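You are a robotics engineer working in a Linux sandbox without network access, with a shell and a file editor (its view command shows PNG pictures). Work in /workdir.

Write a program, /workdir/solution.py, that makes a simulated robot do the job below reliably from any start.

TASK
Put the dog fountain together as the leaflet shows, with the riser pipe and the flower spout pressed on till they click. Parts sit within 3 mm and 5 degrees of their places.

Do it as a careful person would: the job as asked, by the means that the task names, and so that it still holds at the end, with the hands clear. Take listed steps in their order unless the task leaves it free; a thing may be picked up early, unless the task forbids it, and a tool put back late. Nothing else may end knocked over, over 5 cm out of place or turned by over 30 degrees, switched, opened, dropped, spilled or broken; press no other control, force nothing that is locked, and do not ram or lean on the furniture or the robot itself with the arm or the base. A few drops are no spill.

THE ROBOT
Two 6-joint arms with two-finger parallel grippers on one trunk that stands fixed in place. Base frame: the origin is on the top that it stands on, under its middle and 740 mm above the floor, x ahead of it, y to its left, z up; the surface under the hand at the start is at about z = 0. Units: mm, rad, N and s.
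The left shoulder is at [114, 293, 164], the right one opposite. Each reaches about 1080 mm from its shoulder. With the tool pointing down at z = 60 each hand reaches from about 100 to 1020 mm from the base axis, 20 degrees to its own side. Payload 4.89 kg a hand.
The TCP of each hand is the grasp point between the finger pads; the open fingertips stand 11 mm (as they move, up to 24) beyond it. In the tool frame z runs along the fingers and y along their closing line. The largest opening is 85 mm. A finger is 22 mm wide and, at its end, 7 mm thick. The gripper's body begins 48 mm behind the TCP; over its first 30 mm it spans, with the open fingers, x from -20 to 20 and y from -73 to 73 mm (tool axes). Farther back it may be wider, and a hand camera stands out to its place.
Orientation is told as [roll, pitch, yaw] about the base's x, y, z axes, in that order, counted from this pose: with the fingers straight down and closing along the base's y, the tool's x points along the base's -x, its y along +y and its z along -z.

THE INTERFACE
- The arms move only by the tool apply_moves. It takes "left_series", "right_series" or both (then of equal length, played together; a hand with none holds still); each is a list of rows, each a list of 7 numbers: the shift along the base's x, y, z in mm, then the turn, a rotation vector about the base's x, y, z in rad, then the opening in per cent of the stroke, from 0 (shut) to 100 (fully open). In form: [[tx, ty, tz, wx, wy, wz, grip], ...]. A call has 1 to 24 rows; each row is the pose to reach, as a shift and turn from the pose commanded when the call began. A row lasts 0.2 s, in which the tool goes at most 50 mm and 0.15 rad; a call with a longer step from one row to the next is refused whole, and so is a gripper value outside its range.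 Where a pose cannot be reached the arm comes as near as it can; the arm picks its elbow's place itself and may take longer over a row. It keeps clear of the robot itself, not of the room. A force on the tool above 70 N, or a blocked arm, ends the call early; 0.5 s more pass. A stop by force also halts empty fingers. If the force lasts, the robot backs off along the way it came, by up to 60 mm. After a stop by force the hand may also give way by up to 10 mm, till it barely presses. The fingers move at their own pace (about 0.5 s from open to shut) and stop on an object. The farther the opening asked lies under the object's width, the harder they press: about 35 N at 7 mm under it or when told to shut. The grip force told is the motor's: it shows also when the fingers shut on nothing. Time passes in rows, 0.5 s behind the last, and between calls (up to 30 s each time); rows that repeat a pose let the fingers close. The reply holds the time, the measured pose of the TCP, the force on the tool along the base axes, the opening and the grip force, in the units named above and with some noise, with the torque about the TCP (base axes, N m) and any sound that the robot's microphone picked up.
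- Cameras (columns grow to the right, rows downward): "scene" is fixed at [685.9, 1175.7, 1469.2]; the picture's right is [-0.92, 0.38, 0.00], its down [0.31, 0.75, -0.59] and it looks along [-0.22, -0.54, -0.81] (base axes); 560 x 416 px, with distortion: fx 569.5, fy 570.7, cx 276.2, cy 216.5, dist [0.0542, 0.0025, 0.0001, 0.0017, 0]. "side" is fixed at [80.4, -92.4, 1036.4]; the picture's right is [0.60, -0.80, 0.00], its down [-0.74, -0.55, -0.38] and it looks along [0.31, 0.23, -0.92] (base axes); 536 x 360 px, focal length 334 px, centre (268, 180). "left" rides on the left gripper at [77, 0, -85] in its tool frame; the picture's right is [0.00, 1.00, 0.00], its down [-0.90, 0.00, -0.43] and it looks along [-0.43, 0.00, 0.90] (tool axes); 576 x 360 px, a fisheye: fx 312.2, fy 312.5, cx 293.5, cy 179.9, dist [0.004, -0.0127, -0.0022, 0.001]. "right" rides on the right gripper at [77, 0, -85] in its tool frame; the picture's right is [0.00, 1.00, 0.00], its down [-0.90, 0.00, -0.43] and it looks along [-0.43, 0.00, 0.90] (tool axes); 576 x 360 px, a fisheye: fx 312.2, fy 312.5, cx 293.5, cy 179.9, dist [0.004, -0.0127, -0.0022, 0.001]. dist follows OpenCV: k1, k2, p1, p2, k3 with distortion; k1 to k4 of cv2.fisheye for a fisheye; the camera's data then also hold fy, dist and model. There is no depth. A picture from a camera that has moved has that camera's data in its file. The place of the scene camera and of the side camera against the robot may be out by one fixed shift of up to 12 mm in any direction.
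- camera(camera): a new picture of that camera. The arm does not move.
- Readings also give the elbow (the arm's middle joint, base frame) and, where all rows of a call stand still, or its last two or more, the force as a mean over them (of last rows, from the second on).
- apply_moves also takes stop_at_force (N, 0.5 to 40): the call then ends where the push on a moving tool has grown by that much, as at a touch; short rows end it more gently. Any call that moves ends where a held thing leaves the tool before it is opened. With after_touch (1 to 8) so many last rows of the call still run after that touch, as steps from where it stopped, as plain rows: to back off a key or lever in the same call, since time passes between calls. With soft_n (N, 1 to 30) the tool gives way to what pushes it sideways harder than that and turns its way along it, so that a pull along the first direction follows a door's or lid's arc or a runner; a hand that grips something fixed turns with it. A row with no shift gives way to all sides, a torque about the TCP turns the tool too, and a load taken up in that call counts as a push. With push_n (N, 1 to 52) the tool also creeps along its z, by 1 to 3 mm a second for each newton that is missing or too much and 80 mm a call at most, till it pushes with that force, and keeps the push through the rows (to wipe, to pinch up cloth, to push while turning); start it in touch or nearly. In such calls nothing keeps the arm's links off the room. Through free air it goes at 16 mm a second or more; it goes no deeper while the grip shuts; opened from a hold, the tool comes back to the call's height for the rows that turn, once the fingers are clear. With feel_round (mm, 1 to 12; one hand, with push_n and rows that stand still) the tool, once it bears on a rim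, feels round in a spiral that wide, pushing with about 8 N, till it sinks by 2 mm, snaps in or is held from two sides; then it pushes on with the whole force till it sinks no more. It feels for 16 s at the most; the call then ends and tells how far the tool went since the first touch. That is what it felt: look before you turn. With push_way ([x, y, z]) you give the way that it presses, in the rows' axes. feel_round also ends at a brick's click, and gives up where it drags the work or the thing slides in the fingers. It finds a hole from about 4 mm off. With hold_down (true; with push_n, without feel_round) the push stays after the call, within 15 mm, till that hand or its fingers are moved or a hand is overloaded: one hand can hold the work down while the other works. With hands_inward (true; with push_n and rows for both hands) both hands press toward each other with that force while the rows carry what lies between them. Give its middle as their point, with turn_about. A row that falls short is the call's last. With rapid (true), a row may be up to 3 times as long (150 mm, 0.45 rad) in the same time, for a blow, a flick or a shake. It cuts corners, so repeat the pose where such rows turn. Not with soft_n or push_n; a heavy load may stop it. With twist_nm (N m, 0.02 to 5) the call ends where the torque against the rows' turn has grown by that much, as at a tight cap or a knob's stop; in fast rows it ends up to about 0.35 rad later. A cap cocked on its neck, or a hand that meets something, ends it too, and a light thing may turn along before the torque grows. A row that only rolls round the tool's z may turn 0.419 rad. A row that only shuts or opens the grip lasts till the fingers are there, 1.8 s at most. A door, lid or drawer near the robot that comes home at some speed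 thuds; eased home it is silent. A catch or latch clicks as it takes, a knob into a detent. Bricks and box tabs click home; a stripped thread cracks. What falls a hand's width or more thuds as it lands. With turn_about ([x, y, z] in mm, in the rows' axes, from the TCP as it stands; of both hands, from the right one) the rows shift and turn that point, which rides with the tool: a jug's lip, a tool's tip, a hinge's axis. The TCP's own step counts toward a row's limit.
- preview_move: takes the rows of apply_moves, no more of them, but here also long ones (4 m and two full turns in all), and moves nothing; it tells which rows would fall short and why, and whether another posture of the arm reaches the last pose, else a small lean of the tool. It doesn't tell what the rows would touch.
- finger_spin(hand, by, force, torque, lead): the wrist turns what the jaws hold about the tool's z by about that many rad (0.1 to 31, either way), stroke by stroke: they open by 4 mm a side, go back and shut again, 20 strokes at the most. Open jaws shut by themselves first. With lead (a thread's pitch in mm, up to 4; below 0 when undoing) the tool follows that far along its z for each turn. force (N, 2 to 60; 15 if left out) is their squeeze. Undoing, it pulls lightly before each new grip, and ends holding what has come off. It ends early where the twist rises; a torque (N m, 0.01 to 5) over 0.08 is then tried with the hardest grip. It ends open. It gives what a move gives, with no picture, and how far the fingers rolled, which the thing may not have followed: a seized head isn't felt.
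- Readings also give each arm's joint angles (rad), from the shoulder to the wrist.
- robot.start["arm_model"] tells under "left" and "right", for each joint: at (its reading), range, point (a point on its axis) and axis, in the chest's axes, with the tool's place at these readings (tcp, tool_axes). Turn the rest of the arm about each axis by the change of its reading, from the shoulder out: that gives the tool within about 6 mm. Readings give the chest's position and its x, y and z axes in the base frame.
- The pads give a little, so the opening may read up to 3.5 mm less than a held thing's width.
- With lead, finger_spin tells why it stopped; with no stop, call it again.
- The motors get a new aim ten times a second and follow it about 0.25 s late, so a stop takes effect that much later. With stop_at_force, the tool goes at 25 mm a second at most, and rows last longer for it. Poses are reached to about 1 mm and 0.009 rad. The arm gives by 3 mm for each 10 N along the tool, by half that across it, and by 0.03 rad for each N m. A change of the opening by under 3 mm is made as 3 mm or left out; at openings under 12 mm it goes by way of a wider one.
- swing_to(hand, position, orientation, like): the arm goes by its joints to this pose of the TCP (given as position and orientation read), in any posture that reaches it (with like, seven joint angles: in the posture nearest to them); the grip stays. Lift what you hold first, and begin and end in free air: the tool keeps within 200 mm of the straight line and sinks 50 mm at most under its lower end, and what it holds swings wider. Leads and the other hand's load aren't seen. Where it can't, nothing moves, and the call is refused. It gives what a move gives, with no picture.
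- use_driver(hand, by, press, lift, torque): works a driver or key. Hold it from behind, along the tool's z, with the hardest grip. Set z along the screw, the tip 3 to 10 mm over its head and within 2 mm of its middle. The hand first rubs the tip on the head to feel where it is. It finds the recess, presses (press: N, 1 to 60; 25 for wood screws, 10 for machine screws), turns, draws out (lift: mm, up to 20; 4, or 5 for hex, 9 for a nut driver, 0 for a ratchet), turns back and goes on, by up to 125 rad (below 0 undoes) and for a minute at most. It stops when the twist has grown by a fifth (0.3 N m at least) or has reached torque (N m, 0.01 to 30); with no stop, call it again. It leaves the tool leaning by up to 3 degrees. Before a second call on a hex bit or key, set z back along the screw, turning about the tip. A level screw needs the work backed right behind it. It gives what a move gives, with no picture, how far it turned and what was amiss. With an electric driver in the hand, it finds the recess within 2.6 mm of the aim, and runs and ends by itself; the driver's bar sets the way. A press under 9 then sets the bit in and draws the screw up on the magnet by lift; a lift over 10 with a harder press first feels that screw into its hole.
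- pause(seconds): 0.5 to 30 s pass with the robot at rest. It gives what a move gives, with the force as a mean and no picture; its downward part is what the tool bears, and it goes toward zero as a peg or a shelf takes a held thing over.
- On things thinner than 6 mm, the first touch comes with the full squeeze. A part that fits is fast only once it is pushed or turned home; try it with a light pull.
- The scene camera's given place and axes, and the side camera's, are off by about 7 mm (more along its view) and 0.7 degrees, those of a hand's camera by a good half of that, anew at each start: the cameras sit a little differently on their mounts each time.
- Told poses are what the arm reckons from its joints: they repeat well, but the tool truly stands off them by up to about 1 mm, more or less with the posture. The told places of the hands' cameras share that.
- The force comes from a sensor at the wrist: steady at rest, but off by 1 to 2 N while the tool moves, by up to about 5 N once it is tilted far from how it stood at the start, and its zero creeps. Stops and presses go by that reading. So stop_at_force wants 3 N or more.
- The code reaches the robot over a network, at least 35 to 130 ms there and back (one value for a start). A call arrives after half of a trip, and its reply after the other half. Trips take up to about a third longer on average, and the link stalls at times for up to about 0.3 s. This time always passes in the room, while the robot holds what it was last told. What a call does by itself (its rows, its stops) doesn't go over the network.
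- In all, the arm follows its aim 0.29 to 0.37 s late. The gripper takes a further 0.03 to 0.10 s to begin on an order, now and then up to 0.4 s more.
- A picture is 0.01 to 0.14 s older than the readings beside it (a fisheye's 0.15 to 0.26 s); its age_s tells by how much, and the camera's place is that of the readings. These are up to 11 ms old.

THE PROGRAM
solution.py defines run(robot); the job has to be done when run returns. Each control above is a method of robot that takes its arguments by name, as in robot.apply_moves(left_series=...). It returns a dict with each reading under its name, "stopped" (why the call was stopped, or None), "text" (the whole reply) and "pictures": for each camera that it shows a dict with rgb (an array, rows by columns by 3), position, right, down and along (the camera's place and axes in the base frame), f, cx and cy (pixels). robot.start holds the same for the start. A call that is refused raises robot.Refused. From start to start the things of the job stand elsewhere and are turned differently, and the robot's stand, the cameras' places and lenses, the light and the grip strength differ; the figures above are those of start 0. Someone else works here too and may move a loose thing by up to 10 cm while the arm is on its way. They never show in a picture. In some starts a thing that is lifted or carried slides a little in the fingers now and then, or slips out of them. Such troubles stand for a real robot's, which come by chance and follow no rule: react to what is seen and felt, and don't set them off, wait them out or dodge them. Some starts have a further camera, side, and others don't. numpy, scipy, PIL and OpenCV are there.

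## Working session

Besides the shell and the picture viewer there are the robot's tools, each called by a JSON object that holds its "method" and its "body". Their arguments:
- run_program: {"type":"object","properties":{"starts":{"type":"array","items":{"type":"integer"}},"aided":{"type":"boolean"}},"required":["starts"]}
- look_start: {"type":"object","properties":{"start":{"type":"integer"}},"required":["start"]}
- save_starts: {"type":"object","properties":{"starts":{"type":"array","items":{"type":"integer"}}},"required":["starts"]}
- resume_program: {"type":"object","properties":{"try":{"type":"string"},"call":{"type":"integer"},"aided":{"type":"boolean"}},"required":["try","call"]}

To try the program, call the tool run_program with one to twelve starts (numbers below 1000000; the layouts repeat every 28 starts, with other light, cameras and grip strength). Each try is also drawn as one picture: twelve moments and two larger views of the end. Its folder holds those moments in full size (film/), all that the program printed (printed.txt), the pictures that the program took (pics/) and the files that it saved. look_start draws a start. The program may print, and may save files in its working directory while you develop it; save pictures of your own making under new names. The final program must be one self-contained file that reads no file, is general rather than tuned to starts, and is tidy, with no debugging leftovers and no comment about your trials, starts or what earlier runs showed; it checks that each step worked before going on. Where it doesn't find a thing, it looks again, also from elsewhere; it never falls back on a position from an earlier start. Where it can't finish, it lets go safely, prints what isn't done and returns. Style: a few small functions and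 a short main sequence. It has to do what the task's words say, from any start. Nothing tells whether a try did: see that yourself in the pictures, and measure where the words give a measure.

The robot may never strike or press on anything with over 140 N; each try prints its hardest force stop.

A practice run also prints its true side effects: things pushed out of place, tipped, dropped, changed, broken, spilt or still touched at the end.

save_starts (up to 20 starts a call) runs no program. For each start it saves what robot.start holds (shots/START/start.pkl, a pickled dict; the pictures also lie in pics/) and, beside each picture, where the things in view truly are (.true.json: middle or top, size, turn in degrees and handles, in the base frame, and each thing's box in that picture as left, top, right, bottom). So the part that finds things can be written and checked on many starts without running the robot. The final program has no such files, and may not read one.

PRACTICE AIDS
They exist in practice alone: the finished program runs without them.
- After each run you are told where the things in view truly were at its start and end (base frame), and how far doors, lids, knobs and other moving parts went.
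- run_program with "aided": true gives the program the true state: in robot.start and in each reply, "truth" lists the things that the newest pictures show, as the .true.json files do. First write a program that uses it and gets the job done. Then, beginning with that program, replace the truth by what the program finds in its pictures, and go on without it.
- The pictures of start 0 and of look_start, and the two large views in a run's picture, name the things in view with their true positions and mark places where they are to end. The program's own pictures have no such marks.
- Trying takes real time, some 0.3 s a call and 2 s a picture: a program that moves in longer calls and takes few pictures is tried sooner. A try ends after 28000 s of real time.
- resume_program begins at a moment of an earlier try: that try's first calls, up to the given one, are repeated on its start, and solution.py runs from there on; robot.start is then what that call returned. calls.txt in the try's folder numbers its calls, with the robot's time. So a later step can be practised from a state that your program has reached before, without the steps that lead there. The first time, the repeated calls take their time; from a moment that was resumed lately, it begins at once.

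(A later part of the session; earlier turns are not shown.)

```bash
cd /workdir; cat solution.py | head -520
```

```text
"""Puts the dog fountain together in the order of its leaflet.

The parts are found by fitting edge models to the pictures of the hand cameras,
whose mounts are calibrated on the basin first. Units: mm, rad, N.
"""
from collections import deque, namedtuple
from dataclasses import dataclass, replace
from itertools import product

import cv2
import numpy as np
from scipy.ndimage import uniform_filter1d
from scipy.spatial.transform import Rotation

UP = np.array([0.0, 0.0, 1.0])


class Pose(namedtuple("Pose", "rot pos")):
    """A rigid frame: a 3 x 3 rotation and a position."""

    def __call__(self, points):
        return np.asarray(points) @ self.rot.T + self.pos

    def __matmul__(self, other):
        return Pose(self.rot @ other.rot, self(other.pos))

    def inverse(self):
        return Pose(self.rot.T, -self.rot.T @ self.pos)

    def nudged(self, twist, axes=np.eye(3)):
        """Shifted by twist[:3] and turned about its origin by twist[3:], both in the given axes."""
        return Pose(turn_by(axes @ twist[3:]) @ self.rot, self.pos + axes @ twist[:3])

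    @property
    def yaw(self):
        return np.arctan2(-self.rot[0, 1], self.rot[1, 1])

    @property
    def tilt(self):
        return np.arccos(np.clip(self.rot[2, 2], -1, 1))


def turn_by(vector):
    return Rotation.from_rotvec(vector).as_matrix()


def upright(x, y, z=0.0, yaw=0.0):
    return Pose(turn_by(yaw * UP), np.array([x, y, z], float))


def wrap(angle, period):
    return (angle + period / 2) % period - period / 2


def unit(vectors):
    return vectors / (np.linalg.norm(vectors, axis=-1, keepdims=True) + 1e-9)


def apart(a, b):
    """The level distance between two points."""
    return np.hypot(a[0] - b[0], a[1] - b[1])


# ---------------------------------------------------------------- the parts

# A mix of red, green and blue that is higher just inside an edge than just outside it.
LIGHT, DARK = (1, 0, 0), (-1, 0, 0)
PALE, BLACK, GREY = (0, 1, 0), (0, -1, 0), (1, -1, 0)
SKY, NAVY, NOT_NAVY, YELLOW = (-1, 0, 1), (0, -1, 1), (0, 1, -1), (1, 0, -1)


def facing(points, outward, eye, arc):
    """Which points lie on the arc that is 'near' to the eye, 'far' from it, or on either."""
    toward = (unit(eye - points) * outward).sum(1)
    return {"near": toward > 0.03, "far": toward < 0.03, "all": toward < 2}[arc]


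def ring(radius, z, colour, arc="all", rounding=0.0):
    """A level circle about the part's axis, or the outline of a round lip on that circle."""
    angles = np.linspace(0, 2 * np.pi, int(np.clip(2.5 * radius, 20, 100)), endpoint=False)
    outward = np.c_[np.cos(angles), np.sin(angles), 0 * angles]
    points, along = radius * outward + z * UP, np.cross(UP, outward)

    def seen_from(eye):
        keep = facing(points, outward, eye, arc)
        bulge = rounding * unit(np.cross(along, eye - points))
        return (points + bulge)[keep], outward[keep], along[keep], colour
    return seen_from


def flanks(radius, low, high, colour, foot=0.0):
    """The two lines that bound an upright cylinder in a picture, where its foot does not lie behind them."""
    heights = np.arange(low, high, 3.0)

    def seen_from(eye):
        spread = np.arccos(min(1, radius / (np.hypot(*eye[:2]) + 1e-9)))
        angles = np.repeat(np.arctan2(eye[1], eye[0]) + np.array([-spread, spread]), len(heights))
        outward = np.c_[np.cos(angles), np.sin(angles), 0 * angles]
        points = radius * outward + np.tile(heights, 2)[:, None] * UP
        keep = (spread > 1.1) & (points[:, 2] * np.hypot(*eye[:2]) > foot * (eye[2] - points[:, 2]))
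        return points[keep], outward[keep], np.tile(UP, (keep.sum(), 1)), colour
    return seen_from


def lines(segments, z, colour, arc="all", spacing=4.0):
    """Level straight edges, each with its inside on its left."""
    points, along = [], []
    for start, end in np.array(segments, float):
        count = max(1, round(np.linalg.norm(end - start) / spacing))
        for share in (np.arange(count) + 1) / (count + 1):
            points.append([*(start + share * (end - start)), z])
            along.append([*unit(end - start), 0])
    points, along = np.array(points), np.array(along)
    outward = np.cross(along, UP)

    def seen_from(eye):
        keep = facing(points, outward, eye, arc)
        return points[keep], outward[keep], along[keep], colour
    return seen_from


def flattened(edge, share):
    """An edge of a part that is squeezed along its y to a share of its width."""
    scale = np.array([1, share, 1])

    def seen_from(eye):
        points, outward, along, colour = edge(eye / scale)
        return points * scale, unit(outward / scale), unit(along * scale), colour
    return seen_from


def brow(edge, up):
    """The stretch of a level edge that bounds its body in a picture: up is 1 at the body's top and -1 at its foot."""
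    def seen_from(eye):
        points, outward, along, colour = edge(eye)
        keep = ((eye - points) * outward).sum(1) * (eye[2] - points[:, 2]) * up < 0
        return points[keep], (outward + up * UP)[keep], along[keep], colour
    return seen_from


def drum(radius, low, high, colour):
    """The edges of a cylinder, from whatever side it is seen."""
    return [brow(ring(radius, low, colour), -1), flanks(radius, low + 1, high, colour),
            brow(ring(radius, high, colour), 1)]


def tipped(edge, frame, solids):
    """An edge of a part that lies in a frame, as far as nothing of the part is before or behind it."""
    def seen_from(eye):
        eye = frame.inverse()(eye)
        points, outward, along, colour = edge(eye)
        keep = ~hidden(points, eye, solids) & ~hidden(points, 2 * points - eye, solids)
        return frame(points[keep]), outward[keep] @ frame.rot.T, along[keep] @ frame.rot.T, colour
    return seen_from


def oblong(half_x, half_y, x=0.0, y=0.0):
    corners = [(x + half_x, y - half_y), (x + half_x, y + half_y),
               (x - half_x, y + half_y), (x - half_x, y - half_y)]
    return list(zip(corners, corners[1:] + corners[:1]))


def petals():
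    corners = np.array([(13, -5.7, 0), (18.8, -8.1, 0), (26.4, 0, 0), (18.8, 8.1, 0), (13, 5.7, 0)])
    turned = [upright(0, 0, yaw=k * np.pi / 3)(corners)[:, :2] for k in range(6)]
    return [pair for petal in turned for pair in zip(petal, petal[1:])]


@dataclass(frozen=True, eq=False)
class Part:
    """A part in its own frame, whose origin is the middle of its foot."""
    name: str
    edges: list
    solids: list          # (radius, low z, high z) of cylinders that hide what lies behind them
    radius: float
    height: float
    period: float = 0.0   # the turn after which it looks the same; 0 if it is round
    width: float = 0.0    # between the fingers
    slack: float = 3.5    # how much less than that the opening may read
    tips: float = 0.0     # height of the fingertips over its foot when it is held
    entry: float = 0.0    # height of its foot where it first meets the fountain
    seat: float = 0.0     # height of its foot in the finished fountain
    grip: float = 0.0     # the opening asked of the fingers
    snaps: bool = False
    fallen: Pose = None   # for a part that has fallen over: the frame that the hand is to turn upright


def slats(x):
    """The dark slots in the floor of a pocket whose middle lies at x."""
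    return lines([side for k in range(8) for side in oblong(14.1, 1.45, x, 7.4 * (k - 3.5))], 3.4, DARK, spacing=14)


def lying(part, edges, solids, hold, tilt, roll, level, **grip):
    """A part that has fallen toward x. It is gripped hold mm up its axis, at a point level mm over the origin."""
    def frame(angle):
        return Pose(turn_by([0, angle, 0]), level * UP) @ upright(0, 0, -hold, roll)
    return Part(part.name, [tipped(edge, frame(tilt), solids) for edge in edges], [],
                radius=max(part.radius, part.height - hold), height=level + part.radius,
                period=part.period if tilt == np.pi else 2 * np.pi, tips=max(3, level - 14),
                fallen=frame(min(tilt, MOST_TURN)), **grip)


MOST_TURN = 1.66      # how far the hand can turn a part over in one grip
POCKET_OFFSET = 52.0  # from the middle of the filter plate

RIM = Part("basin", [ring(92.3, 73.8, SKY, rounding=6.1)], [], 98, 78)
BASIN = Part("basin", [*RIM.edges, ring(28, 14.8, PALE, "far"), ring(22, 12.4, BLACK)], [], 98, 78)
PUMP = Part("pump", [ring(20, 27.5, BLACK, "far"), ring(20, 27.5, GREY, "near"), ring(19.9, 0.5, BLACK, "near")],
            [(19.5, 0, 27)], 20, 42, width=40, tips=10, entry=15, seat=9)
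SLEEVE = Part("foam sleeve", [ring(28.2, 21.7, NAVY, "far"), ring(20.3, 21.6, NOT_NAVY, "near"),
                              ring(28, -0.3, NAVY, "near"), flanks(28.1, 3, 20, NAVY)],
              [(28, 0, 22)], 28, 22, width=56, tips=5, entry=51, seat=15)
SQUEEZED = Part("squeezed sleeve", [flattened(edge, 0.69) for edge in SLEEVE.edges], [], 28, 22, width=38, grip=36)
TIP = Part("riser's tip", [ring(3.2, 65.5, DARK), ring(5.6, 65.1, LIGHT, "far")], [], 6, 66, seat=39)
RISER = Part("riser pipe", [*TIP.edges, ring(13.2, 3.5, LIGHT, "far"), ring(12.9, 1.6, LIGHT, "near"),
                            flanks(8.2, 28, 55, LIGHT, foot=13)],
             [(8, 0, 56), (5.6, 56, 65)], 13, 66, width=16, tips=26, entry=51, seat=39, snaps=True)
PLATE = Part("filter plate", [ring(88.1, 7.5, LIGHT, rounding=1.8), ring(8.9, 21.2, DARK),
                              slats(-POCKET_OFFSET), slats(POCKET_OFFSET)],
             [(89, 0, 3), (16, 0, 21)], 89, 22, period=np.pi, width=32, tips=6, entry=105, seat=45)
POCKET = Part("pocket", [slats(-POCKET_OFFSET)], [], 89, 10, period=2 * np.pi)
WALLS = Part("pocket's walls", [lines(oblong(20.7, 33.7, -POCKET_OFFSET), 10, DARK, "far")], [], 89, 10)
FILTER = Part("carbon filter", [lines(oblong(17.2, 30.25), 16.9, DARK), lines(oblong(19.7, 32.7), 16.3, LIGHT, "far"),
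                                lines(oblong(19.8, 33), 0.8, LIGHT, "near")],
              [(19, 0, 16)], 39, 17, period=np.pi, width=66, tips=6, entry=55, seat=48)
DISH = Part("drinking dish", [ring(99.1, 8.9, LIGHT), ring(16.3, 21.6, LIGHT, "far"), ring(8.8, 21.7, DARK)],
            [(98, 0, 2), (16, 0, 22)], 99, 22, width=32, tips=6, entry=105, seat=70)
FLOWER = Part("flower spout", [lines(petals(), 24.4, YELLOW), ring(3.7, 33.3, DARK)],
              [(11, 0, 29)], 25, 33, period=np.pi / 3, width=43, tips=10, entry=105, seat=95, snaps=True)
STEPS = [PUMP, SLEEVE, RISER, PLATE, FILTER, FILTER, DISH, FLOWER]

# What shows of a part in the fingers, what shows of it on its seat, and what marks that seat.
HELD = {SLEEVE: SQUEEZED, PLATE: replace(PLATE, edges=PLATE.edges[:2], period=0)}
SUNK = {PUMP: replace(PUMP, edges=PUMP.edges[:2]), FILTER: replace(FILTER, edges=FILTER.edges[:1])}
AIMED_AT = {PUMP: BASIN, SLEEVE: SUNK[PUMP], RISER: SLEEVE, PLATE: TIP, DISH: TIP, FLOWER: TIP}

RISER_SIDE = ([*drum(12.8, 0, 3.5, LIGHT), *drum(8.1, 3.5, 56, LIGHT)[1:], *drum(5.6, 56, 65.5, LIGHT)[1:]],
              [(12.5, 0, 3.5), (8, 0, 56), (5.5, 0, 65)])
FLOWER_SIDE = ([*drum(12.3, 0, 20, YELLOW)[:2], *drum(11.3, 25, 28.5, YELLOW)[1:], brow(ring(6.5, 33.3, YELLOW), 1),
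                brow(lines(petals(), 22.2, YELLOW), -1), brow(lines(petals(), 24.4, YELLOW), 1)],
               [(12.3, 0, 31), (20.5, 20.5, 25)])
FLOWER_RESTS = [(1.13, np.pi / 6, 20.6), (1.03, 0.11, 21), (1.03, -0.11, 21),  # on its stem and two petals or one
                (np.pi, 0, 10.8), (2.76, np.pi / 6, 11.4), (2.76, 0, 11.4)]    # on its dome, alone or with petals
FALLEN = {RISER.name: [lying(RISER, *RISER_SIDE, 30, 1.66, 0, 10, width=16)],
          FLOWER.name: [lying(FLOWER, *FLOWER_SIDE, 22.5, *rest, width=50, slack=11) for rest in FLOWER_RESTS]}


# ---------------------------------------------------------------- seeing

Outline = namedtuple("Outline", "points outward along colour")
Matches = namedtuple("Matches", "points pixels normals found")
Sighting = namedtuple("Sighting", "part pose quality")

SURE = 0.72                                  # the quality of a sighting that can be trusted
ON_TABLE = np.array([20, 20, 0, 0, 0, 0.3])  # how far a fit may move a pose, along and about each axis
IN_FINGERS = np.array([0, 0.7, 1, 0, 0, 0.012])
WIDE_IN_FINGERS = np.array([0.5, 0.7, 1, 0.005, 0.03, 0])
TURNING = np.array([0, 0, 0, 0, 0, 0.03])
IN_BASIN = np.array([1, 1, 0, 0, 0, 0.03])
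ALONG_POCKET = np.array([0, 2, 0, 0, 0, 0])
ON_SEAT = np.array([2, 2, 2, 0, 0, 0.05])
MOUNT_PLAY = np.array([6, 6, 6, 0.012, 0.012, 0.012])


def finger_reach(gap):
    """How far the fingertips stand beyond the TCP at this opening."""
    return np.sqrt(57.15 ** 2 - (gap / 2 - 5.2) ** 2) - 32.9


def finger_boxes(gap, margin):
    """The lowest and highest corners of boxes round the pads, fingers and links, in the tool's frame."""
    tip, pad = finger_reach(gap), gap / 2
    boxes = np.array([[(-11, pad, tip - 38), (11, pad + 9, tip)], [(-12, pad, tip - 38), (12, pad + 20, tip - 10)],
                      [(-20, pad + 2, -60), (20, pad + 36, tip - 30)]]) + [[-margin], [margin]]
    return np.concatenate([boxes, np.sort(boxes * (1, -1, 1), axis=1)])


def behind_boxes(points, eye, boxes):
    ends = (boxes[:, :, None] - eye) / (points - eye + 1e-9)
    first, last = ends.min(1).max(-1), ends.max(1).min(-1)
    return ((first < last) & (first < 1) & (last > 0)).any(0)


def hidden(points, eye, solids):
    """Which points lie behind one of the upright cylinders."""
    rays = eye - points
    result = np.zeros(len(points), bool)
    for radius, low, high in solids:
        ends = (np.array([[low + 0.6], [high - 0.6]]) - points[:, 2]) / (rays[:, 2] + 1e-9)
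        first, last = np.maximum(ends.min(0), 0), np.minimum(ends.max(0), 1)
        nearest = -(points * rays)[:, :2].sum(1) / ((rays[:, :2] ** 2).sum(1) + 1e-9)
        closest = points + np.clip(nearest, first, last)[:, None] * rays
        result |= (first < last) & (np.hypot(closest[:, 0], closest[:, 1]) < radius - 0.6)
    return result


def outline(part, eye):
    """The points of the part's edges that an eye sees, all in the part's frame."""
    pieces = [edge(eye) for edge in part.edges]
    columns = [np.concatenate([piece[k] for piece in pieces]) for k in range(3)]
    columns.append(np.concatenate([np.tile(piece[3], (len(piece[0]), 1)) for piece in pieces]))
    shown = ~hidden(columns[0], eye, part.solids)
    return Outline(*(column[shown] for column in columns))


def sample(image, pixels):
    flat = pixels.reshape(len(pixels), -1, 2).astype(np.float32)
    return cv2.remap(image, flat, None, cv2.INTER_LINEAR).reshape(pixels.shape[:-1] + image.shape[2:])


def camera_pose(picture):
    axes = Rotation.from_matrix(np.array([picture[key] for key in ("right", "down", "along")]).T)
    return Pose(axes.as_matrix(), np.array(picture["position"], float))


class View:
    """A picture from a hand's fisheye camera, with the place of the tool that took it."""

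    def __init__(self, picture, tool, gap, bracket, mount):
        self.lens, self.tool, self.gap, self.told, self.mount = picture, tool, gap, tool @ bracket, mount
        self.image = cv2.GaussianBlur(np.asarray(picture["rgb"], np.float32) / 255, (0, 0), 0.8)
        self.screens = []  # (pose, solids) of things that stand in the way

    @property
    def camera(self):
        return self.told.nudged(self.mount, self.told.rot)

    def project(self, points):
        local = self.camera.inverse()(points)
        off_axis = np.hypot(local[..., 0], local[..., 1]) + 1e-9
        angle = np.arctan2(off_axis, local[..., 2])
        scale = angle * np.polyval([*self.lens["dist"][::-1], 1], angle ** 2) / off_axis
        focal, centre = (self.lens["f"], self.lens["fy"]), (self.lens["cx"], self.lens["cy"])
        return local[..., :2] * scale[..., None] * focal + centre

    def frames(self, pixels):
        return np.all((pixels > 4) & (pixels < np.array(self.image.shape[1::-1]) - 5), axis=-1)

    def shows(self, points):
        """Which points lie in the picture and behind neither the fingers nor a screen."""
        eye, into = self.camera.pos, self.tool.inverse()
        boxes = finger_boxes(self.gap, 0.5 if self.mount.any() else 9)
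        result = self.frames(self.project(points)) & ~behind_boxes(into(points), into(eye), boxes)
        for pose, solids in self.screens:
            result &= ~hidden(pose.inverse()(points), pose.inverse()(eye), solids)
        return result

    def edges(self, part, pose):
        """The part's outline with its pixels and their outward normals."""
        seen = outline(part, pose.inverse()(self.camera.pos))
        steps = np.stack([0 * seen.along, seen.along, seen.outward]) / 2
        pixels, ahead, outside = self.project(pose(seen.points + steps))
        normals = unit((ahead - pixels)[:, ::-1] * (1, -1))
        normals *= np.where((normals * (outside - pixels)).sum(1) < 0, -1, 1)[:, None]
        return seen, pixels, normals

    def contrast(self, inner, outer, colour):
        """How much more of an edge's colour there is at the inner pixels, for the light there."""
        a, b = sample(self.image, inner), sample(self.image, outer)
        return ((a - b) * colour[:, None]).sum(-1), (a + b).mean(-1) / 2 + 0.1


def match(part, pose, view, window):
    """Looks for each point of the outline along its normal, up to window pixels away."""
    seen, pixels, normals = view.edges(part, pose)
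    shown = view.shows(pose(seen.points))
    if not shown.any():
        return Matches(np.zeros((0, 3)), np.zeros((0, 2)), np.zeros((0, 2)), np.zeros(0, bool))
    pixels, normals = pixels[shown], normals[shown]
    steps = np.arange(-window - 0.5, window + 0.6, 0.5)
    probes = pixels[:, None] + steps[:, None] * normals[:, None]
    step, light = view.contrast(probes - normals[:, None], probes + normals[:, None], seen.colour[shown])
    before, at, after = step[:, :-2], step[:, 1:-1], step[:, 2:]
    strength = at / light[:, 1:-1] * ((at >= before) & (at > after))
    rows = np.arange(len(pixels))
    best = rows, np.argmax(np.tanh(strength / 0.2) * np.exp(-0.5 * (steps[1:-1] / window) ** 2), axis=1)
    bend = np.minimum(before[best] - 2 * at[best] + after[best], -1e-9)
    offset = steps[1:-1][best[1]] + np.clip(0.25 * (before[best] - after[best]) / bend, -0.5, 0.5)
    return Matches(seen.points[shown], pixels + offset[:, None] * normals, normals, strength[best] > 0.025)


def misses(matches, pose, view):
    """How many pixels each matched point lies off its edge."""
    off = ((view.project(pose(matches.points)) - matches.pixels) * matches.normals).sum(1)
    return off[matches.found]


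def solve(residuals, values, play, scale):
    """A few robust Gauss-Newton steps on values that are expected to lie within play of zero."""
    free = np.diag(play)[play > 0]
    for _ in range(3):
        now = residuals(values)
        slopes = np.array([(residuals(values + 1e-4 * step) - now) / 1e-4 for step in free])
        weighted = slopes / (1 + (now / scale) ** 2) / (2 * scale) ** 2
        pull = weighted @ now + (values[play > 0] / play[play > 0])
        values = values - np.linalg.solve(weighted @ slopes.T + np.eye(len(free)), pull) @ free
    return values


def quality(part, pose, view):
    """The share of the visible outline that lies on an edge in the picture."""
    slack = 0.8 + 0.25 * view.lens["f"] / np.linalg.norm(view.camera.pos - pose([0, 0, part.height / 2]))
    matches = match(part, pose, view, 2)
    return (np.abs(misses(matches, pose, view)) < slack).sum() / max(len(matches.found), 20)


def fit(part, guess, view, play=ON_TABLE, axes=np.eye(3), windows=(6, 4, 2.5, 2)):
    """Moves the guessed pose till the part's outline lies on the edges in the picture."""
    play = play * [1, 1, 1, 1, 1, part.period > 0]
    twist = np.zeros(6)
    for window in windows:
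        matches = match(part, guess.nudged(twist, axes), view, window)
        twist = solve(lambda t: misses(matches, guess.nudged(t, axes), view), twist, play, window / 3.5)
    pose = guess.nudged(twist, axes)
    return Sighting(part, pose, quality(part, pose, view))


def best_turn(part, pose, view, reach, play=ON_TABLE):
    """The best fit among many turns of a pose, since a row of slots also fits when it is one slot off."""
    turns = np.arange(-reach, reach, 0.04)
    fits = [fit(part, pose.nudged([0, 0, 0, 0, 0, turn]), view, play, windows=(2.5, 2, 2)) for turn in turns]
    return max(fits, key=lambda seen: seen.quality - 0.02 * apart(seen.pose.pos, pose.pos)
               - 0.03 * abs(wrap(seen.pose.yaw - pose.yaw, 2 * np.pi)))


def rough_scores(part, pose, view, shifts):
    """How well the picture agrees with the part's outline at each of many shifts of a pose."""
    seen, pixels, normals = view.edges(part, pose)
    some = slice(None, None, max(1, len(pixels) // 45))
    probes = pixels[some, None] + view.project(pose.pos + shifts) - view.project(pose.pos)
    across = 1.5 * normals[some, None]
    step, light = view.contrast(probes - across, probes + across, seen.colour[some])
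    shown = view.frames(probes) & view.shows(pose(seen.points[some]))[:, None]
    return (np.tanh(step / light / 0.15) * shown).sum(0) / np.maximum(shown.sum(0), 0.7 * len(probes))


def search(part, view, centre, reach, z=0.0):
    """The likeliest places of the upright part within reach of a point, best first."""
    pitch = np.clip((view.camera.pos[2] - z) / 130, 1, 3)
    shifts = np.mgrid[-6:6, -6:6, 0:1].reshape(3, -1).T * pitch
    spans = [np.arange(-np.ceil(half / pitch / 12), half / pitch / 12 + 0.5) for half in np.broadcast_to(reach, 2)]
    tiles = np.stack(np.meshgrid(*spans, [0]), -1).reshape(-1, 3) * 12 * pitch + [centre[0], centre[1], z]
    ranked = []
    for tile in tiles[view.frames(view.project(tiles))]:
        for yaw in np.arange(0, part.period or 0.1, np.pi / 18):
            scores = rough_scores(part, upright(*tile, yaw), view, shifts)
            ranked.append((scores.max(), *(tile + shifts[scores.argmax()]), yaw))
    guesses = []
    for _, *place in sorted(ranked, reverse=True):
        if len(guesses) < 6 + len(tiles) // 10 and all(apart(place, other) > 10 for other in guesses):
            guesses.append(place)
    sightings = [fit(part, upright(*place), view, windows=(5, 4, 3, 2)) for place in guesses]
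    if part.period:
        sightings = [best_turn(part, seen.pose, view, 0.6) if seen.quality > 0.55 else seen for seen in sightings]
    return sorted(sightings, key=lambda sighting: -sighting.quality)


def fit_mount(views, basin):
    """Finds how the camera truly sits on the hand from several views of the basin."""
    def residuals(values):
        for view in views:
            view.mount = values[:6]
        return np.concatenate([misses(m, basin.nudged(values[6:]), view) for m, view in zip(matches, views)])

    values = np.r_[views[0].mount, np.zeros(6)]
    for window in (24, 14, 8, 4, 2.5, 2):
        matches = [match(BASIN, basin.nudged(values[6:]), view, window) for view in views]
        values = solve(residuals, values, np.r_[MOUNT_PLAY, 20, 20, 0, 0, 0, 0], window / 5)
        residuals(values)
    return values[:6], basin.nudged(values[6:])


def fit_paws(views, basin):
    """Finds how the basin is turned from the eight paw prints on its wall, which lie midway between its axes."""
    angles = np.radians(np.arange(360))
    outward = np.c_[np.cos(angles), np.sin(angles), 0 * angles]
    wall, wave = basin.pos + 94 * outward + 39 * UP, 0j
    for view in views:
        if quality(RIM, basin, view) > 0.35:
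            weight = np.maximum((unit(view.camera.pos - wall) * outward).sum(1) - 0.15, 0) * view.shows(wall)
            red = sample(view.image, view.project(wall))[:, 0]
            wave -= (weight * (red - uniform_filter1d(red, 45, mode="wrap")) * np.exp(8j * angles)).sum()
    return upright(*basin.pos, np.angle(wave) / 8)


# ---------------------------------------------------------------- moving

DOWN = np.diag([-1.0, 1.0, -1.0])
OPEN = 85.0
FREE_RADIUS = 275.0  # from an arm's base: outside it the upright hand is clear of the arm
CRUISE = 165.0       # height of an empty hand on its way
TOUCH = 6.0          # the force that ends a careful move
LOOKOUTS = [(370, 460), (430, 170), (300, 60), (470, 315), (470, 0), (470, 540)]


def hand_rot(yaw, lean=0.0):
    """Fingers down; a lean about their closing line raises the camera, then a turn about the vertical."""
    return Rotation.from_euler("yz", [lean, yaw]).as_matrix() @ DOWN


def hand_pose(stance):
    return Pose(hand_rot(*stance[3:]), np.array(stance[:3], float))


def raised(stance, by):
    return np.add(stance, [0, 0, by, 0, 0])


class Arm:
    """One arm with its camera. A stance is (x, y, z, yaw, lean) of its TCP."""

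    def __init__(self, robot, side):
        self.robot, self.side, self.reply = robot, side, robot.start
        self.base = np.array(robot.start["arm_model"][side]["point"][0][:2])
        self.aim = self.stance  # the stance last commanded
        self.opening = OPEN
        self.bracket = self.tool.inverse() @ camera_pose(robot.start["pictures"][side])
        self.mount = np.zeros(6)  # how far the camera sits off its told place on the tool
        self.heard_snap = False
```

```bash
cd /workdir; sed -n 520,1180p solution.py
```

```text
    def reading(self, name):
        return np.array(self.reply[f"{self.side}_{name}"], float)

    @property
    def tool(self):
        turn = Rotation.from_euler("xyz", self.reading("orientation"))
        return Pose(turn.as_matrix() @ DOWN, self.reading("position"))

    @property
    def stance(self):
        tool = self.tool
        return np.array([*tool.pos, tool.yaw, np.arctan2(tool.rot[2, 0], -tool.rot[2, 2])])

    @property
    def gap(self):
        return float(self.reading("finger_gap"))

    def series(self, stances):
        rows = []
        for stance in np.array(stances, float):
            turn = Rotation.from_matrix(hand_rot(*stance[3:]) @ hand_rot(*self.aim[3:]).T).as_rotvec()
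            if abs(stance[3] - self.aim[3]) > np.pi:
                turn -= 2 * np.pi * unit(turn)
            rows.append([*(stance[:3] - self.aim[:3]), *turn, 100 * self.opening / OPEN])
        return {f"{self.side}_series": np.array(rows).tolist()}

    def play(self, stances, **options):
        """One call with a row for each stance. Tells whether it ran to its end."""
        self.reply = self.robot.apply_moves(**self.series(stances), **options)
        self.heard_snap |= "snap" in self.reply["text"]
        if not self.reply["stopped"] and "out of reach" not in self.reply["text"] and "push_n" not in options:
            self.aim = np.array(stances[-1], float)
            self.aim[:3] += 0.25 * (self.tool.pos - self.aim[:3])
            return True
        on_line = np.linspace(self.aim, stances[-1], 1000)
        nearest = on_line[np.linalg.norm(on_line[:, :3] - self.tool.pos, axis=1).argmin()]
        self.aim = nearest if "stop_at_force" in options and np.abs(nearest - self.stance).max() < 2 else self.stance
        return False

    def set_fingers(self, opening):
        self.opening = float(np.clip(opening, 0, OPEN))
        self.play([self.aim] * 3)

    def follow(self, path, speed=42.0, **options):
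        """Goes along a list of stances with a soft start and stop. Tells whether it went all the way."""
        path = np.array([self.aim, *path], float)
        steps = np.diff(path, axis=0)
        cost = np.maximum(np.linalg.norm(steps[:, :3], axis=1) / speed, np.linalg.norm(steps[:, 3:], axis=1) / 0.135)
        marks = np.r_[0, np.cumsum(cost + 1e-6)]
        if marks[-1] < 0.02:
            return True
        pace = np.ones(int(np.ceil(marks[-1])) + 1)
        pace[[0, -1]] = 0.5
        due = np.cumsum(pace) / pace.sum() * marks[-1]
        stances = np.array([np.interp(due, marks, column) for column in path.T]).T
        batches = np.array_split(np.r_[stances, stances[-1:]], np.ceil((len(stances) + 1) / 24))
        return all(self.play(batch, **options) for batch in batches)

    def creep(self, goal, force=TOUCH):
        """Goes slowly straight to a stance. Tells whether it got there without a touch."""
        return self.follow([goal], speed=4.0, stop_at_force=force)

    def route(self, goal, height):
        """Up to a height, across at a safe distance from the arm's base, and down to the goal."""
        ends = np.array([self.aim, goal], float)
        if apart(*ends) < 25 and abs(ends[1, 3] - ends[0, 3]) < 0.3:
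            return [ends[1]]
        ends[:, 2] = np.maximum(ends[:, 2], height)
        across = np.linspace(*ends, 9)
        offsets = across[:, :2] - self.base
        across[:, :2] = self.base + unit(offsets) * np.maximum(np.linalg.norm(offsets, axis=1), FREE_RADIUS)[:, None]
        return [*across, ends[1], np.array(goal, float)]

    def handy_yaw(self, place):
        """A yaw that leaves room for the wrist near the arm's own base, and for the camera near the other's."""
        offset = place[:2] - self.base
        if np.hypot(*offset) < FREE_RADIUS:
            return np.arctan2(offset[1], offset[0])
        return np.copysign(0.5, place[1]) if place[1] * self.base[1] < 0 else 0.0

    def travel(self, goal, height=CRUISE):
        """Goes to a stance. Where the other arm is in the way, it tries again from a step farther out."""
        if not self.follow(self.route(goal, height)) and "other arm" in self.reply["text"] and self.aim[2] > 100:
            self.follow([self.aim + [50, 0, 0, 0, 0]])
            self.follow(self.route(goal, height))

    def reaches(self, goal, height=CRUISE):
        """Whether the arm gets to a stance, with a little to spare toward its base."""
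        spare = np.add(goal, [*8 * unit(self.base - goal[:2]), 0, 0, 0])
        path = [*self.route(goal, height)[:-1], *np.linspace(np.r_[goal[:2], height, goal[3:]], goal, 9), spare]
        return "fall short" not in self.robot.preview_move(**self.series(path))["text"]

    def look(self):
        picture = self.robot.camera(camera=self.side)["pictures"][self.side]
        return View(picture, self.tool, self.gap, self.bracket, self.mount)

    def lookouts(self):
        """Stances high over the table with the camera looking straight down; the first is out of the way."""
        return [(x, y * np.sign(self.base[1]), 320, 0, 0.45) for x, y in LOOKOUTS]


# ---------------------------------------------------------------- finding

TABLE = np.array([(20, -470), (620, 710)])  # corners of the table top that lies clear of the walls
BASIN_AREA = (300, 0), (170, 500)           # middle and half extent of what both arms reach
STRIP = (300, 230)                          # half extent of what one picture from a lookout shows well
ARM_FOOT = 120.0                            # radius of the room that an arm's base takes
CALIBRATION = [(0, 0, 175, 0, 0), (0, 30, 175, -1.3, 0), (50, -70, 190, 0, 0.4), (20, 0, 105, 0, 0),
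               (0, 70, 175, 0, 0), (0, -30, 175, 1.3, 0)]


class Stuck(Exception):
    """A step that cannot be finished."""


class Bench:
    """The two arms and what is known of the table."""

    def __init__(self, robot):
        self.arms = [Arm(robot, side) for side in ("left", "right")]
        self.fountain = None  # where the basin stands
        self.loose = []       # (part, pose) of the parts last seen on the table
        self.done = []        # the parts that are in place
        self.tour = deque((arm, arm.lookouts()[index]) for index in range(len(LOOKOUTS)) for arm in self.arms)

    def use(self, arm):
        """Gets the other arm out of this one's way."""
        for other in self.arms:
            if other is not arm:
                other.travel(other.lookouts()[0])
        return arm

    def sightings(self, shapes, view, centre, reach):
        """Where a view shows a part on the table in one of its shapes, best first."""
        taken = [(self.fountain.pos, BASIN.radius), *((arm.base, ARM_FOOT) for arm in self.arms),
                 *((pose.pos, known.radius) for known, pose in self.loose if known.radius > 50)]
        found = [seen for shape in shapes for seen in search(shape, view, centre, reach)
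                 if seen.quality > SURE and np.all(np.clip(seen.pose.pos[:2], *TABLE) == seen.pose.pos[:2])
                 and all(apart(seen.pose.pos, middle) > radius for middle, radius in taken)]
        return sorted(found, key=lambda seen: -seen.quality)

    def noted(self, part):
        return [index for index, (known, _) in enumerate(self.loose) if known.name == part.name]

    def misses(self, part):
        return sum(step.name == part.name for step in STEPS[len(self.done):]) > len(self.noted(part))

    def note(self, part, pose):
        """Puts the part first on the list of loose things, instead of whatever was noted at its place."""
        self.loose = [(part, pose), *(entry for entry in self.loose if apart(entry[1].pos, pose.pos) > 30)]

    def survey(self, part, views):
        """Notes the best sightings of a part, standing or else fallen, in the strips of the table under the views."""
        middles = [np.clip(view.tool.pos[:2], TABLE[0] + STRIP, TABLE[1] - STRIP) for view in views]
        for shapes in ([part], FALLEN.get(part.name, [])):
            found = [seen for view, middle in zip(views, middles) if self.misses(part)
                     for seen in self.sightings(shapes, view, middle, STRIP)]
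            for shape, pose, _ in sorted(found, key=lambda seen: -seen.quality):
                if self.misses(part) and all(apart(pose.pos, known.pos) > 30 for _, known in self.loose):
                    self.loose.append((shape, pose))

    def lost_near(self, place):
        """Has the next search for a part begin at the lookouts nearest to a place."""
        self.tour = deque(sorted(self.tour, key=lambda stop: apart(stop[1], place)))

    def last_seen(self, part):
        """Takes the part's shape and pose off the list of loose things, looking over the table for it if need be."""
        for _ in range(len(self.tour)):
            if not self.noted(part):
                arm, stance = self.tour[0]
                self.tour.rotate(-1)
                self.use(arm).travel(stance)
                self.survey(part, [arm.look()])
        if not self.noted(part):
            raise Stuck(f"the {part.name} was not found")
        return self.loose.pop(self.noted(part)[0])

    def open_place(self, arm):
        """The place on an arm's side of the table with the most room round it."""
        def room(place):
            return min(apart(place, pose.pos) - thing.radius - 2 * thing.height
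                       for thing, pose in [*self.loose, (BASIN, self.fountain)])
        return max(product((360, 420), (400, 470, 540) if arm.base[1] > 0 else (-170, -240, -310)), key=room)


def spot_basin(view):
    """Roughly where a camera that is not yet calibrated sees the basin, or None."""
    found = [seen for z in (-14, -7, 0, 7, 14) for seen in search(BASIN, view, *BASIN_AREA, z) if seen.quality > 0.58]
    return upright(*max(found, key=lambda seen: seen.quality).pose.pos[:2]) if found else None


def calibrate(bench, arm):
    """Finds the basin and, from views all round it, how the arm's camera sits. Returns views of the table."""
    bench.use(arm).travel(arm.lookouts()[0])
    overviews = [arm.look()]
    for stance in 2 * arm.lookouts()[1:]:
        arm.travel(stance)
        overviews.append(arm.look())
        guess, views = spot_basin(overviews[-1]), []
        if not guess:
            continue
        for offset in CALIBRATION:
            arm.travel(np.add(offset, [*guess.pos[:2], 0, 0, 0]), 0)
            views.append(arm.look())
        mount, basin = fit_mount([overviews[-1], *views], guess)
        if min(quality(BASIN, basin, view) for view in views) > SURE:
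            arm.mount, bench.fountain = mount, basin
            for view in overviews:
                view.mount = mount
            return overviews
    raise Stuck("the basin was not found")


# ---------------------------------------------------------------- picking up

HOVER = 65.0   # over the grasp, where the camera looks right at the part
CARRY = 125.0  # height of a carried part's foot: over the basin and the riser in it
BACK = 450.0   # the hand goes farther out, toward the leaflet, only to a part that it has seen from near by


class Dropped(Exception):
    """The part has left the fingers."""


def grasp_stance(part, pose, yaw, lean):
    """Where the pads meet the part's middle, with their lowest corner at the part's height for the tips."""
    along = hand_rot(yaw, lean)[:, 2]
    contact = pose([0, 0, part.tips + 11 * np.sin(abs(lean)) + 6 * np.cos(lean)])
    return np.array([*(contact - (finger_reach(part.width) - 6) * along), yaw, lean])


def hovering(stance):
    """Over a stance, with the open fingers above the basin's rim."""
    return raised(stance, max(HOVER, BASIN.height + 24 - stance[2]))


def open_for(part):
    return min(OPEN, part.width + (7 if part is PLATE else 14))


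class Load:
    """A part that stands at a pose, and how an arm's fingers hold it once they have gripped it there."""

    def __init__(self, arm, part, pose, yaw, lean):
        self.arm, self.part = arm, part
        self.shape = HELD.get(part, part)
        self.origin = pose if part.period else upright(*pose.pos, yaw)
        self.grasp = grasp_stance(part, pose, yaw, lean)
        self.held = self.as_gripped = hand_pose(self.grasp).inverse() @ self.origin

    @property
    def pose(self):
        return self.arm.tool @ self.held

    @property
    def sidestep(self):
        """The shift from where the part stood to where it can go up and down without brushing the arm's base."""
        return np.array([max(0, ARM_FOOT + self.part.radius - apart(self.origin.pos, self.arm.base)), 0, 0])

    def stance_at(self, place, yaw):
        """The stance with this yaw that holds the part upright with its foot at a place."""
        lean = np.arctan2(self.held.rot[0, 2], -self.held.rot[2, 2])
        return np.array([*(place - hand_rot(yaw, lean) @ self.held.pos), yaw, lean])

    def stance_for(self, target, handy):
        """The stance, with its yaw near a handy one, that brings the part to a target pose."""
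        turn = target.yaw - (hand_pose(self.stance_at(target.pos, handy)) @ self.held).yaw
        return self.stance_at(target.pos, handy + wrap(turn, self.part.period or 1e-6))

    def is_held(self):
        return self.shape.width - self.shape.slack < self.arm.gap < self.part.width + 3.5

    def grip(self):
        """Shuts the fingers. Tells whether they hold the part."""
        self.arm.set_fingers(self.shape.grip)
        self.held = self.as_gripped = self.arm.tool.inverse() @ self.origin
        return self.is_held()

    def check_grip(self):
        if "left the tool" in str(self.arm.reply["stopped"]) or not self.is_held():
            raise Dropped

    def carry(self, path):
        arrived = self.arm.follow(path)
        self.check_grip()
        if not arrived:
            raise Stuck(f"the way of the {self.part.name} is blocked")

    def look(self):
        """Takes a picture and finds in it how far the part has slid and turned in the fingers."""
        view = self.arm.look()
        gripped, now, axes = view.tool @ self.as_gripped, self.pose, view.tool.rot @ DOWN
        play, windows = (WIDE_IN_FINGERS, (6, 4, 3, 2)) if self.part.radius > 50 else (IN_FINGERS, (3, 2))
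        fits = [fit(self.shape, gripped.nudged([0, aside, slide, 0, 0, 0], axes), view, play, axes, windows)
                for aside in (0, -1.3, 1.3) for slide in range(-16, 13, 2)]
        best = max(fits, key=lambda seen: seen.quality - 0.008 * abs(seen.pose.pos[2] - now.pos[2]))
        if best.quality > 0.5:
            pose = best_turn(PLATE, best.pose, view, 0.2, TURNING).pose if self.part is PLATE else best.pose
            self.held = view.tool.inverse() @ pose
        view.screens = [(self.pose, [(0.8 * self.part.radius, 0, self.part.height / 2), *self.part.solids])]
        return view

    def let_go(self):
        self.arm.set_fingers(max(self.arm.opening, self.part.width + 7))
        self.arm.follow([hovering(self.arm.aim)])
        self.arm.set_fingers(OPEN)


def clearance(bench, part, grasp):
< truncated lines 311-320 >
...se):
    """The three handiest yaws for a grasp that keep the fingers clear of the part's neighbours."""
    def cost(yaw):
        room, _ = clearance(bench, part, grasp_stance(part, pose, yaw, 0))
        return abs(yaw - arm.handy_yaw(pose.pos)) + max(0, 12 - room) / 4

    leeway = [-0.7, -0.35, 0, 0.35, 0.7] if part is PLATE else [0]  # the fingers pass between the pockets
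    yaws = np.add.outer(pose.yaw + min(part.period or 0.3, np.pi) * np.arange(-6, 7), leeway).ravel()
    return sorted(yaws[np.abs(yaws) < 2], key=cost)[:3]


def plan_grasp(bench, part):
    """The grasp with the least lean with which the nearer arm, or else the other, reaches part and seat."""
    part, pose = bench.last_seen(part)
    for arm in sorted(bench.arms, key=lambda arm: apart(arm.base, pose.pos)):
        bench.use(arm)
        for lean, yaw in product((0, 0.12, 0.24, 0.36, 0.48, 0.58), best_yaws(bench, arm, part, pose)):
            plan = Load(arm, part, pose, yaw, lean)
            if arm.reaches(plan.grasp) and arm.reaches(plan.stance_for(*planned_seat(bench, plan))):
                return plan
    return None


def drag(load, way):
    """Slides a flat part over the table with the fingertips on its top. Returns its new pose."""
    arm, yaw = load.arm, wrap(np.arctan2(way[1], way[0]), np.pi)
    top = np.r_[load.origin([0, 0, load.part.height + finger_reach(14)]), yaw, 0]
    arm.opening = 14
    arm.follow([raised(top, HOVER), raised(top, 12)])
    arm.creep(raised(top, -3), 4)
    arm.follow([arm.aim + np.r_[way, 0, 0]], speed=5, push_n=6)
    arm.follow([raised(arm.aim, HOVER)])
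    return Pose(load.origin.rot, load.origin.pos + way)


def in_sight(bench, plan, stance):
    """The share of the part's outline that the camera at a stance sees past the basin."""
    eye, into = (hand_pose(stance) @ plan.arm.bracket).pos, bench.fountain.inverse()
    points = plan.origin(outline(plan.part, plan.origin.inverse()(eye)).points)
    return 1 - hidden(into(points), into(eye), [(BASIN.radius, 0, BASIN.height)]).mean()


def viewpoint(bench, plan):
    """Over the grasp; where the basin hides the part from there, with the camera turned to another side."""
    over = hovering(plan.grasp)
    if in_sight(bench, plan, over) > 0.85:
        return over
    turned = [np.r_[over[:2], over[2] + 30, yaw, 0] for yaw in (0, 0.9, -0.9, 1.7, -1.7)]
    return max(turned, key=lambda stance: in_sight(bench, plan, stance))


def close_in(bench, load):
    """Goes down round the part, makes sure that it is still there and grips it. Tells whether it is held."""
    arm = load.arm
    arm.opening = open_for(load.part)
    arm.follow([hovering(load.grasp), raised(load.grasp, 45)])
    if arm.creep(load.grasp):
        seen = fit(load.part, load.origin, arm.look())
        there = seen.quality > 0.4 and apart(seen.pose.pos, load.origin.pos) < 2.5
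        if (there or in_sight(bench, load, load.grasp) < 0.6) and load.grip():
            return True
    load.let_go()
    return False


def look_afresh(bench, plan, stance):
    """The plan set right by a new picture. If the part has moved, that is noted and there is no plan."""
    part, guess = plan.part, plan.origin
    plan.arm.travel(stance)
    view = plan.arm.look()
    for shapes, reach in (([part], 15), (FALLEN.get(part.name, []), 25), ([part], 120)):
        for shape, pose, _ in bench.sightings(shapes, view, guess.pos, reach):
            turn = wrap(pose.yaw - guess.yaw, part.period or 1e-6)
            if shape is part and apart(pose.pos, guess.pos) < 12 and abs(turn) < 0.25:
                return Load(plan.arm, part, upright(*pose.pos, guess.yaw + turn), plan.grasp[3] + turn, plan.grasp[4])
            bench.note(shape, pose)
            return None
    bench.lost_near(guess.pos)
    return None


def pick_up(bench, plan):
    """Goes to the part and grips it. Returns the load, or None if it has to be tried again."""
    short = (BACK - 20, plan.grasp[1], CRUISE, 0, 0)
    if plan.grasp[0] > BACK and in_sight(bench, plan, short) > 0.85:
        plan = look_afresh(bench, plan, short)
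    load = plan and look_afresh(bench, plan, viewpoint(bench, plan))
    if not load:
        return None
    room, neighbour = clearance(bench, load.part, load.grasp)
    if load.part is FILTER and room < 0:
        bench.note(FILTER, drag(load, (10 - room) * unit(load.origin.pos - neighbour.pos)))
    elif close_in(bench, load):
        return load
    else:
        bench.note(load.part, load.origin)
    return None


def set_down(load, place, yaw):
    """Sets the part on the table and lets go. Returns its pose there."""
    arm, down = load.arm, load.stance_at(place, yaw)
    arm.follow([raised(arm.aim, 50)])
    arm.travel(raised(down, 30), down[2] + CARRY)
    arm.creep(raised(down, -3))
    pose = upright(*place, load.pose.yaw)
    load.let_go()
    return pose


def stand_up(bench, part, plan):
    """Lays a fallen part down in the open, takes it again with a leaning hand and turns it toward its foot."""
    shape, load = plan.part, pick_up(bench, plan)
    if load:
        place, yaw = planned_seat(bench, load)
        heading = wrap(set_down(load, place.pos, yaw).yaw - yaw, shape.period)
        lean = shape.fallen.tilt * (0.6 if np.cos(heading) > 0 else -0.4)
        load = pick_up(bench, Load(plan.arm, shape, upright(*place.pos, yaw + heading), yaw, lean))
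    if load:
        load.held = load.held @ shape.fallen
        bench.note(part, set_down(load, place.pos, yaw))


# ---------------------------------------------------------------- putting in

def sight_fountain(bench, view):
    """Finds the middle of the fountain afresh. Returns how far it has moved, or None if it is not seen."""
    mark = DISH if DISH in bench.done else RIM
    for reach in (10, 120):
        for seen in search(mark, view, bench.fountain.pos, reach, mark.seat)[:1]:
            if seen.quality > 0.6:
                before, bench.fountain = bench.fountain, upright(*seen.pose.pos[:2], 0, bench.fountain.yaw)
                return apart(before.pos, bench.fountain.pos)
    return None


def planned_seat(bench, load):
    """Where the part is to go, and a handy yaw for the hand there: the pockets lie to the basin's sides."""
    if load.part.fallen:
        yaw = np.copysign(np.pi / 2, load.arm.base[1])
        return upright(*bench.open_place(load.arm), 0, yaw + load.origin.yaw - load.grasp[3]), yaw
    if load.part is not FILTER:
        return bench.fountain @ upright(0, 0, load.part.seat, np.pi / 2), load.arm.handy_yaw(bench.fountain.pos)
    yaw = np.pi / 2 if bench.done[-1] is PLATE else -np.pi / 2
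    return bench.fountain @ upright(0, 0, FILTER.seat, yaw) @ upright(-POCKET_OFFSET, 0), yaw


def sight_seat(bench, plan, view):
    """The part's seat as the view shows it, or None."""
    part, (seat, _) = plan.part, planned_seat(bench, plan)
    if part is FILTER:
        plate = best_turn(POCKET, upright(*bench.fountain.pos[:2], PLATE.seat, seat.yaw), view, np.pi, IN_BASIN)
        plate = fit(POCKET, plate.pose, view, windows=(2.5, 2, 2))
        walls = fit(WALLS, plate.pose, view, ALONG_POCKET, plate.pose.rot, (2.5, 2))
        return walls.pose @ upright(-POCKET_OFFSET, 0, FILTER.seat - PLATE.seat) if plate.quality > SURE else None
    mark = AIMED_AT[part]
    for seen in search(mark, view, seat.pos, 5, mark.seat):
        if seen.quality > 0.5 and apart(seen.pose.pos, seat.pos) < 5:
            return upright(*seen.pose.pos[:2], part.seat, seat.yaw)
    return None


def find_seat(bench, plan):
    """Looks at the seat with the hand still empty, and from where it looks at the part, so that errors cancel."""
    arm = plan.arm
    arm.opening = OPEN
    for ahead, higher in ((0, 0), (0, 0), (30, 20), (0, 0), (40, 90), (0, 0), (-15, 20)):
        arm.travel(plan.stance_for(*planned_seat(bench, plan)) + [ahead, 0, HOVER + higher, 0, 0])
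        view = arm.look()
        moved = sight_fountain(bench, view)
        seat = sight_seat(bench, plan, view) if moved is not None and moved < 15 else None
        if seat:
            return seat
    raise Stuck(f"the place for the {plan.part.name} was not found")


def bring_over(bench, load, seat):
    """Carries the part to just over its seat, unless the fountain has moved. Tells whether it is there."""
    arm, part = load.arm, load.part
    _, handy = planned_seat(bench, load)
    aside, inward = 135 if part.radius > 50 else 0, -np.copysign(1, bench.fountain.pos[1])
    clear = arm.aim + np.r_[load.sidestep, 0, 0]
    load.carry([raised(arm.aim, 18), raised(clear, 22), raised(clear, 88)])
    for further, higher in ((0, 0), (30, 30), (60, 80)):
        over = load.stance_at(bench.fountain([0, inward * (aside + further), CARRY + higher]), handy)
        load.carry(arm.route(over, over[2]))
        moved = sight_fountain(bench, load.look())
        if moved is not None:
            break
    if moved is None or moved > 6:
        return False
    ready = raised(load.stance_for(seat, handy), part.entry - part.seat + 12)
    load.carry([np.r_[ready[:2], arm.aim[2], ready[3:]], ready])
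    load.look()
    load.carry([raised(load.stance_for(seat, handy), part.entry - part.seat + 6)])
    return True


def is_down(load):
    """Whether the part has reached its seat. Where the hand is too high for that, the part may have slid in it."""
    load.check_grip()
    if load.pose.pos[2] - load.part.seat > 3.5 and not load.arm.heard_snap:
        load.look()
    return load.pose.pos[2] - load.part.seat <= 3.5 or load.arm.heard_snap


def lower_in(load, seat):
    """Lowers the part onto its seat and presses it till it clicks, if it is to. Tells whether it is home."""
    arm = load.arm
    arm.heard_snap = False
    for reach in (3, 5):
        arm.creep(raised(load.stance_for(seat, arm.aim[3]), -3.5))
        if is_down(load):
            break
        arm.play([arm.aim] * 2, push_n=9, feel_round=reach, push_way=[0, 0, -1])
        if is_down(load):
            break
        load.carry([raised(load.stance_for(seat, arm.aim[3]), load.pose.pos[2] - load.part.seat + 5)])
    else:
        return False
    for force in (15, 25, 35):
        if load.part.snaps and not arm.heard_snap:
            arm.creep(raised(arm.aim, -12), force)
    return arm.heard_snap or not load.part.snaps


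def swirl(arm, seated, stages):
    """Circles over the stance for a seated sleeve. Each stage is an opening, a radius and the height to end at."""
    angles = np.linspace(0, 6 * np.pi, 19)
    circles = np.c_[np.cos(angles), np.sin(angles), np.zeros((19, 3))]
    for opening, radius, height in stages:
        arm.set_fingers(opening)
        path = np.linspace(arm.aim, raised(seated, height), 19)
        arm.follow([*(path + radius * circles)[1:], path[-1]], speed=2)


def slip_on(load, seat):
    """Sets the squeezed sleeve on top of the pump, and lets it spring round between fingers that guide it down."""
    seated = load.stance_for(seat, load.arm.aim[3])
    load.arm.creep(raised(seated, SLEEVE.height), 4)
    load.check_grip()
    seated[2] = SLEEVE.seat + load.grasp[2]
    swirl(load.arm, seated, [(48, 0, 15), (53, 3, 10), (57.5, 1.5, 6)])
    return True


def nudge(load, seat, yaw):
    """Rights a sleeve that hangs cocked on the pump, by lifting its low side."""
    arm, seated = load.arm, grasp_stance(SLEEVE, seat, yaw, 0)
    arm.opening = OPEN
    arm.follow([raised(seated, 60), raised(seated, 30)])
    if arm.creep(seated):
        swirl(arm, seated, [(64, 0, 4), (60.5, 0, 8), (57, 2, 1)])
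    load.let_go()


def is_seated(arm, part, seat):
    """Whether the part is seen lying level on its seat, from where the hand is or from a little way off."""
    shape = SUNK.get(part, part)
    for shift in ([0, 0, 0, 0, 0], [25, 0, 25, 0, 0]):
        arm.follow([arm.aim + shift])
        view = arm.look()
        for guess in (seat, *(seen.pose for seen in search(shape, view, seat.pos, 5, part.seat)[:1])):
            seen = fit(shape, guess, view, ON_SEAT)
            if seen.quality > 0.6 and apart(seen.pose.pos, seat.pos) < 5 and abs(seen.pose.pos[2] - part.seat) < 3:
                return True
    return False


def take_out(load, seat):
    """Grips a part again that does not lie right on its seat."""
    arm = load.arm
    down = load.stance_for(seat, arm.aim[3])
    arm.opening = open_for(load.part) + 8 * (load.part is SLEEVE)
    arm.follow([raised(down, HOVER), raised(down, 45)])
    arm.creep(down)
    arm.set_fingers(load.shape.grip)
    load.check_grip()


def put_in(bench, load, seat):
    """Sets the part in and lets go. Tells whether it sits there; if it does not, it is in the hand."""
    if not (bring_over(bench, load, seat) and (slip_on if load.part is SLEEVE else lower_in)(load, seat)):
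        return False
    load.let_go()
    nudges = [load.arm.aim[3] + np.pi / 4 * turn for turn in (2, 0, 2, 0, 1, -1) if load.part is SLEEVE]
    while not is_seated(load.arm, load.part, seat):
        if load.part.snaps:
            raise Stuck(f"the {load.part.name} has clicked but is not seen in its place")
        if not nudges:
            take_out(load, seat)
            return False
        nudge(load, seat, nudges.pop(0))
    return True


def install(bench, part):
    """Fetches a part and puts it in, beginning anew where it has moved, slipped out or does not sit right."""
    for _ in range(12):
        plan = plan_grasp(bench, part)
        if plan and plan.part.fallen:
            stand_up(bench, part, plan)
            continue
        seat = plan and find_seat(bench, plan)
        load = plan and pick_up(bench, plan)
        if not load:
            continue
        try:
            if put_in(bench, load, seat):
                return
        except Dropped:
            below = upright(*load.pose.pos[:2], 0, load.pose.yaw)
            load.let_go()
            if apart(below.pos, seat.pos) < 10 and not part.snaps and is_seated(load.arm, part, seat):
                return
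            bench.note(part, below)
        finally:
            if load.is_held():
                bench.note(part, set_down(load, load.origin.pos + load.sidestep, load.grasp[3]))
    raise Stuck(f"the {part.name} could not be put in")


def take_stock(bench):
    """Calibrates both cameras, and notes how the basin stands and where the parts lie."""
    for arm in bench.arms:
        arm.travel(arm.lookouts()[0], 340)
    views = [view for arm in reversed(bench.arms) for view in calibrate(bench, arm)]
    bench.fountain = fit_paws(views, bench.fountain)
    for part in sorted(dict.fromkeys(STEPS), key=lambda part: -part.radius):
        bench.survey(part, views)


def run(robot):
    bench = Bench(robot)
    try:
        take_stock(bench)
        for part in STEPS:
            install(bench, part)
            bench.done.append(part)
    except (Stuck, robot.Refused) as trouble:
        print(f"Stopped: {trouble}. Not done:", ", ".join(part.name for part in STEPS[len(bench.done):]))
    bench.use(None)
```

```bash
cd /workdir/runs; ls | tail -30; for d in 050_*; do echo $d $(wc -l < $d/calls.txt) $(ls $d/pics/*.png | wc -l) $(tail -1 $d/calls.txt | cut -c1-80); done; ls 050_start1023
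```

```text
046_start79
046_start80
046_start81
046_start82
047_start0
048_start1001
048_start1002
048_start1003
048_start1004
048_start1005
048_start1006
048_start1007
048_start1008
048_start1009
048_start1010
048_start1011
048_start1012
049_start1010
050_start1013
050_start1014
050_start1015
050_start1016
050_start1017
050_start1018
050_start1019
050_start1020
050_start1021
050_start1022
050_start1023
050_start1024
050_start1013 257 75 257 393.2 s apply_moves
050_start1014 233 70 233 368.4 s apply_moves
050_start1015 240 77 240 441.8 s apply_moves
050_start1016 227 71 227 376.5 s apply_moves
050_start1017 243 70 243 393.1 s apply_moves
050_start1018 231 70 231 381.7 s apply_moves
050_start1019 292 74 292 399.7 s apply_moves
050_start1020 231 73 231 381.4 s apply_moves
050_start1021 228 70 228 371.4 s apply_moves
050_start1022 227 70 227 371.2 s apply_moves
050_start1023 260 76 260 444.6 s apply_moves
050_start1024 230 71 230 387.9 s apply_moves
calls.txt
film
film.png
pics
printed.txt
solution.py
```

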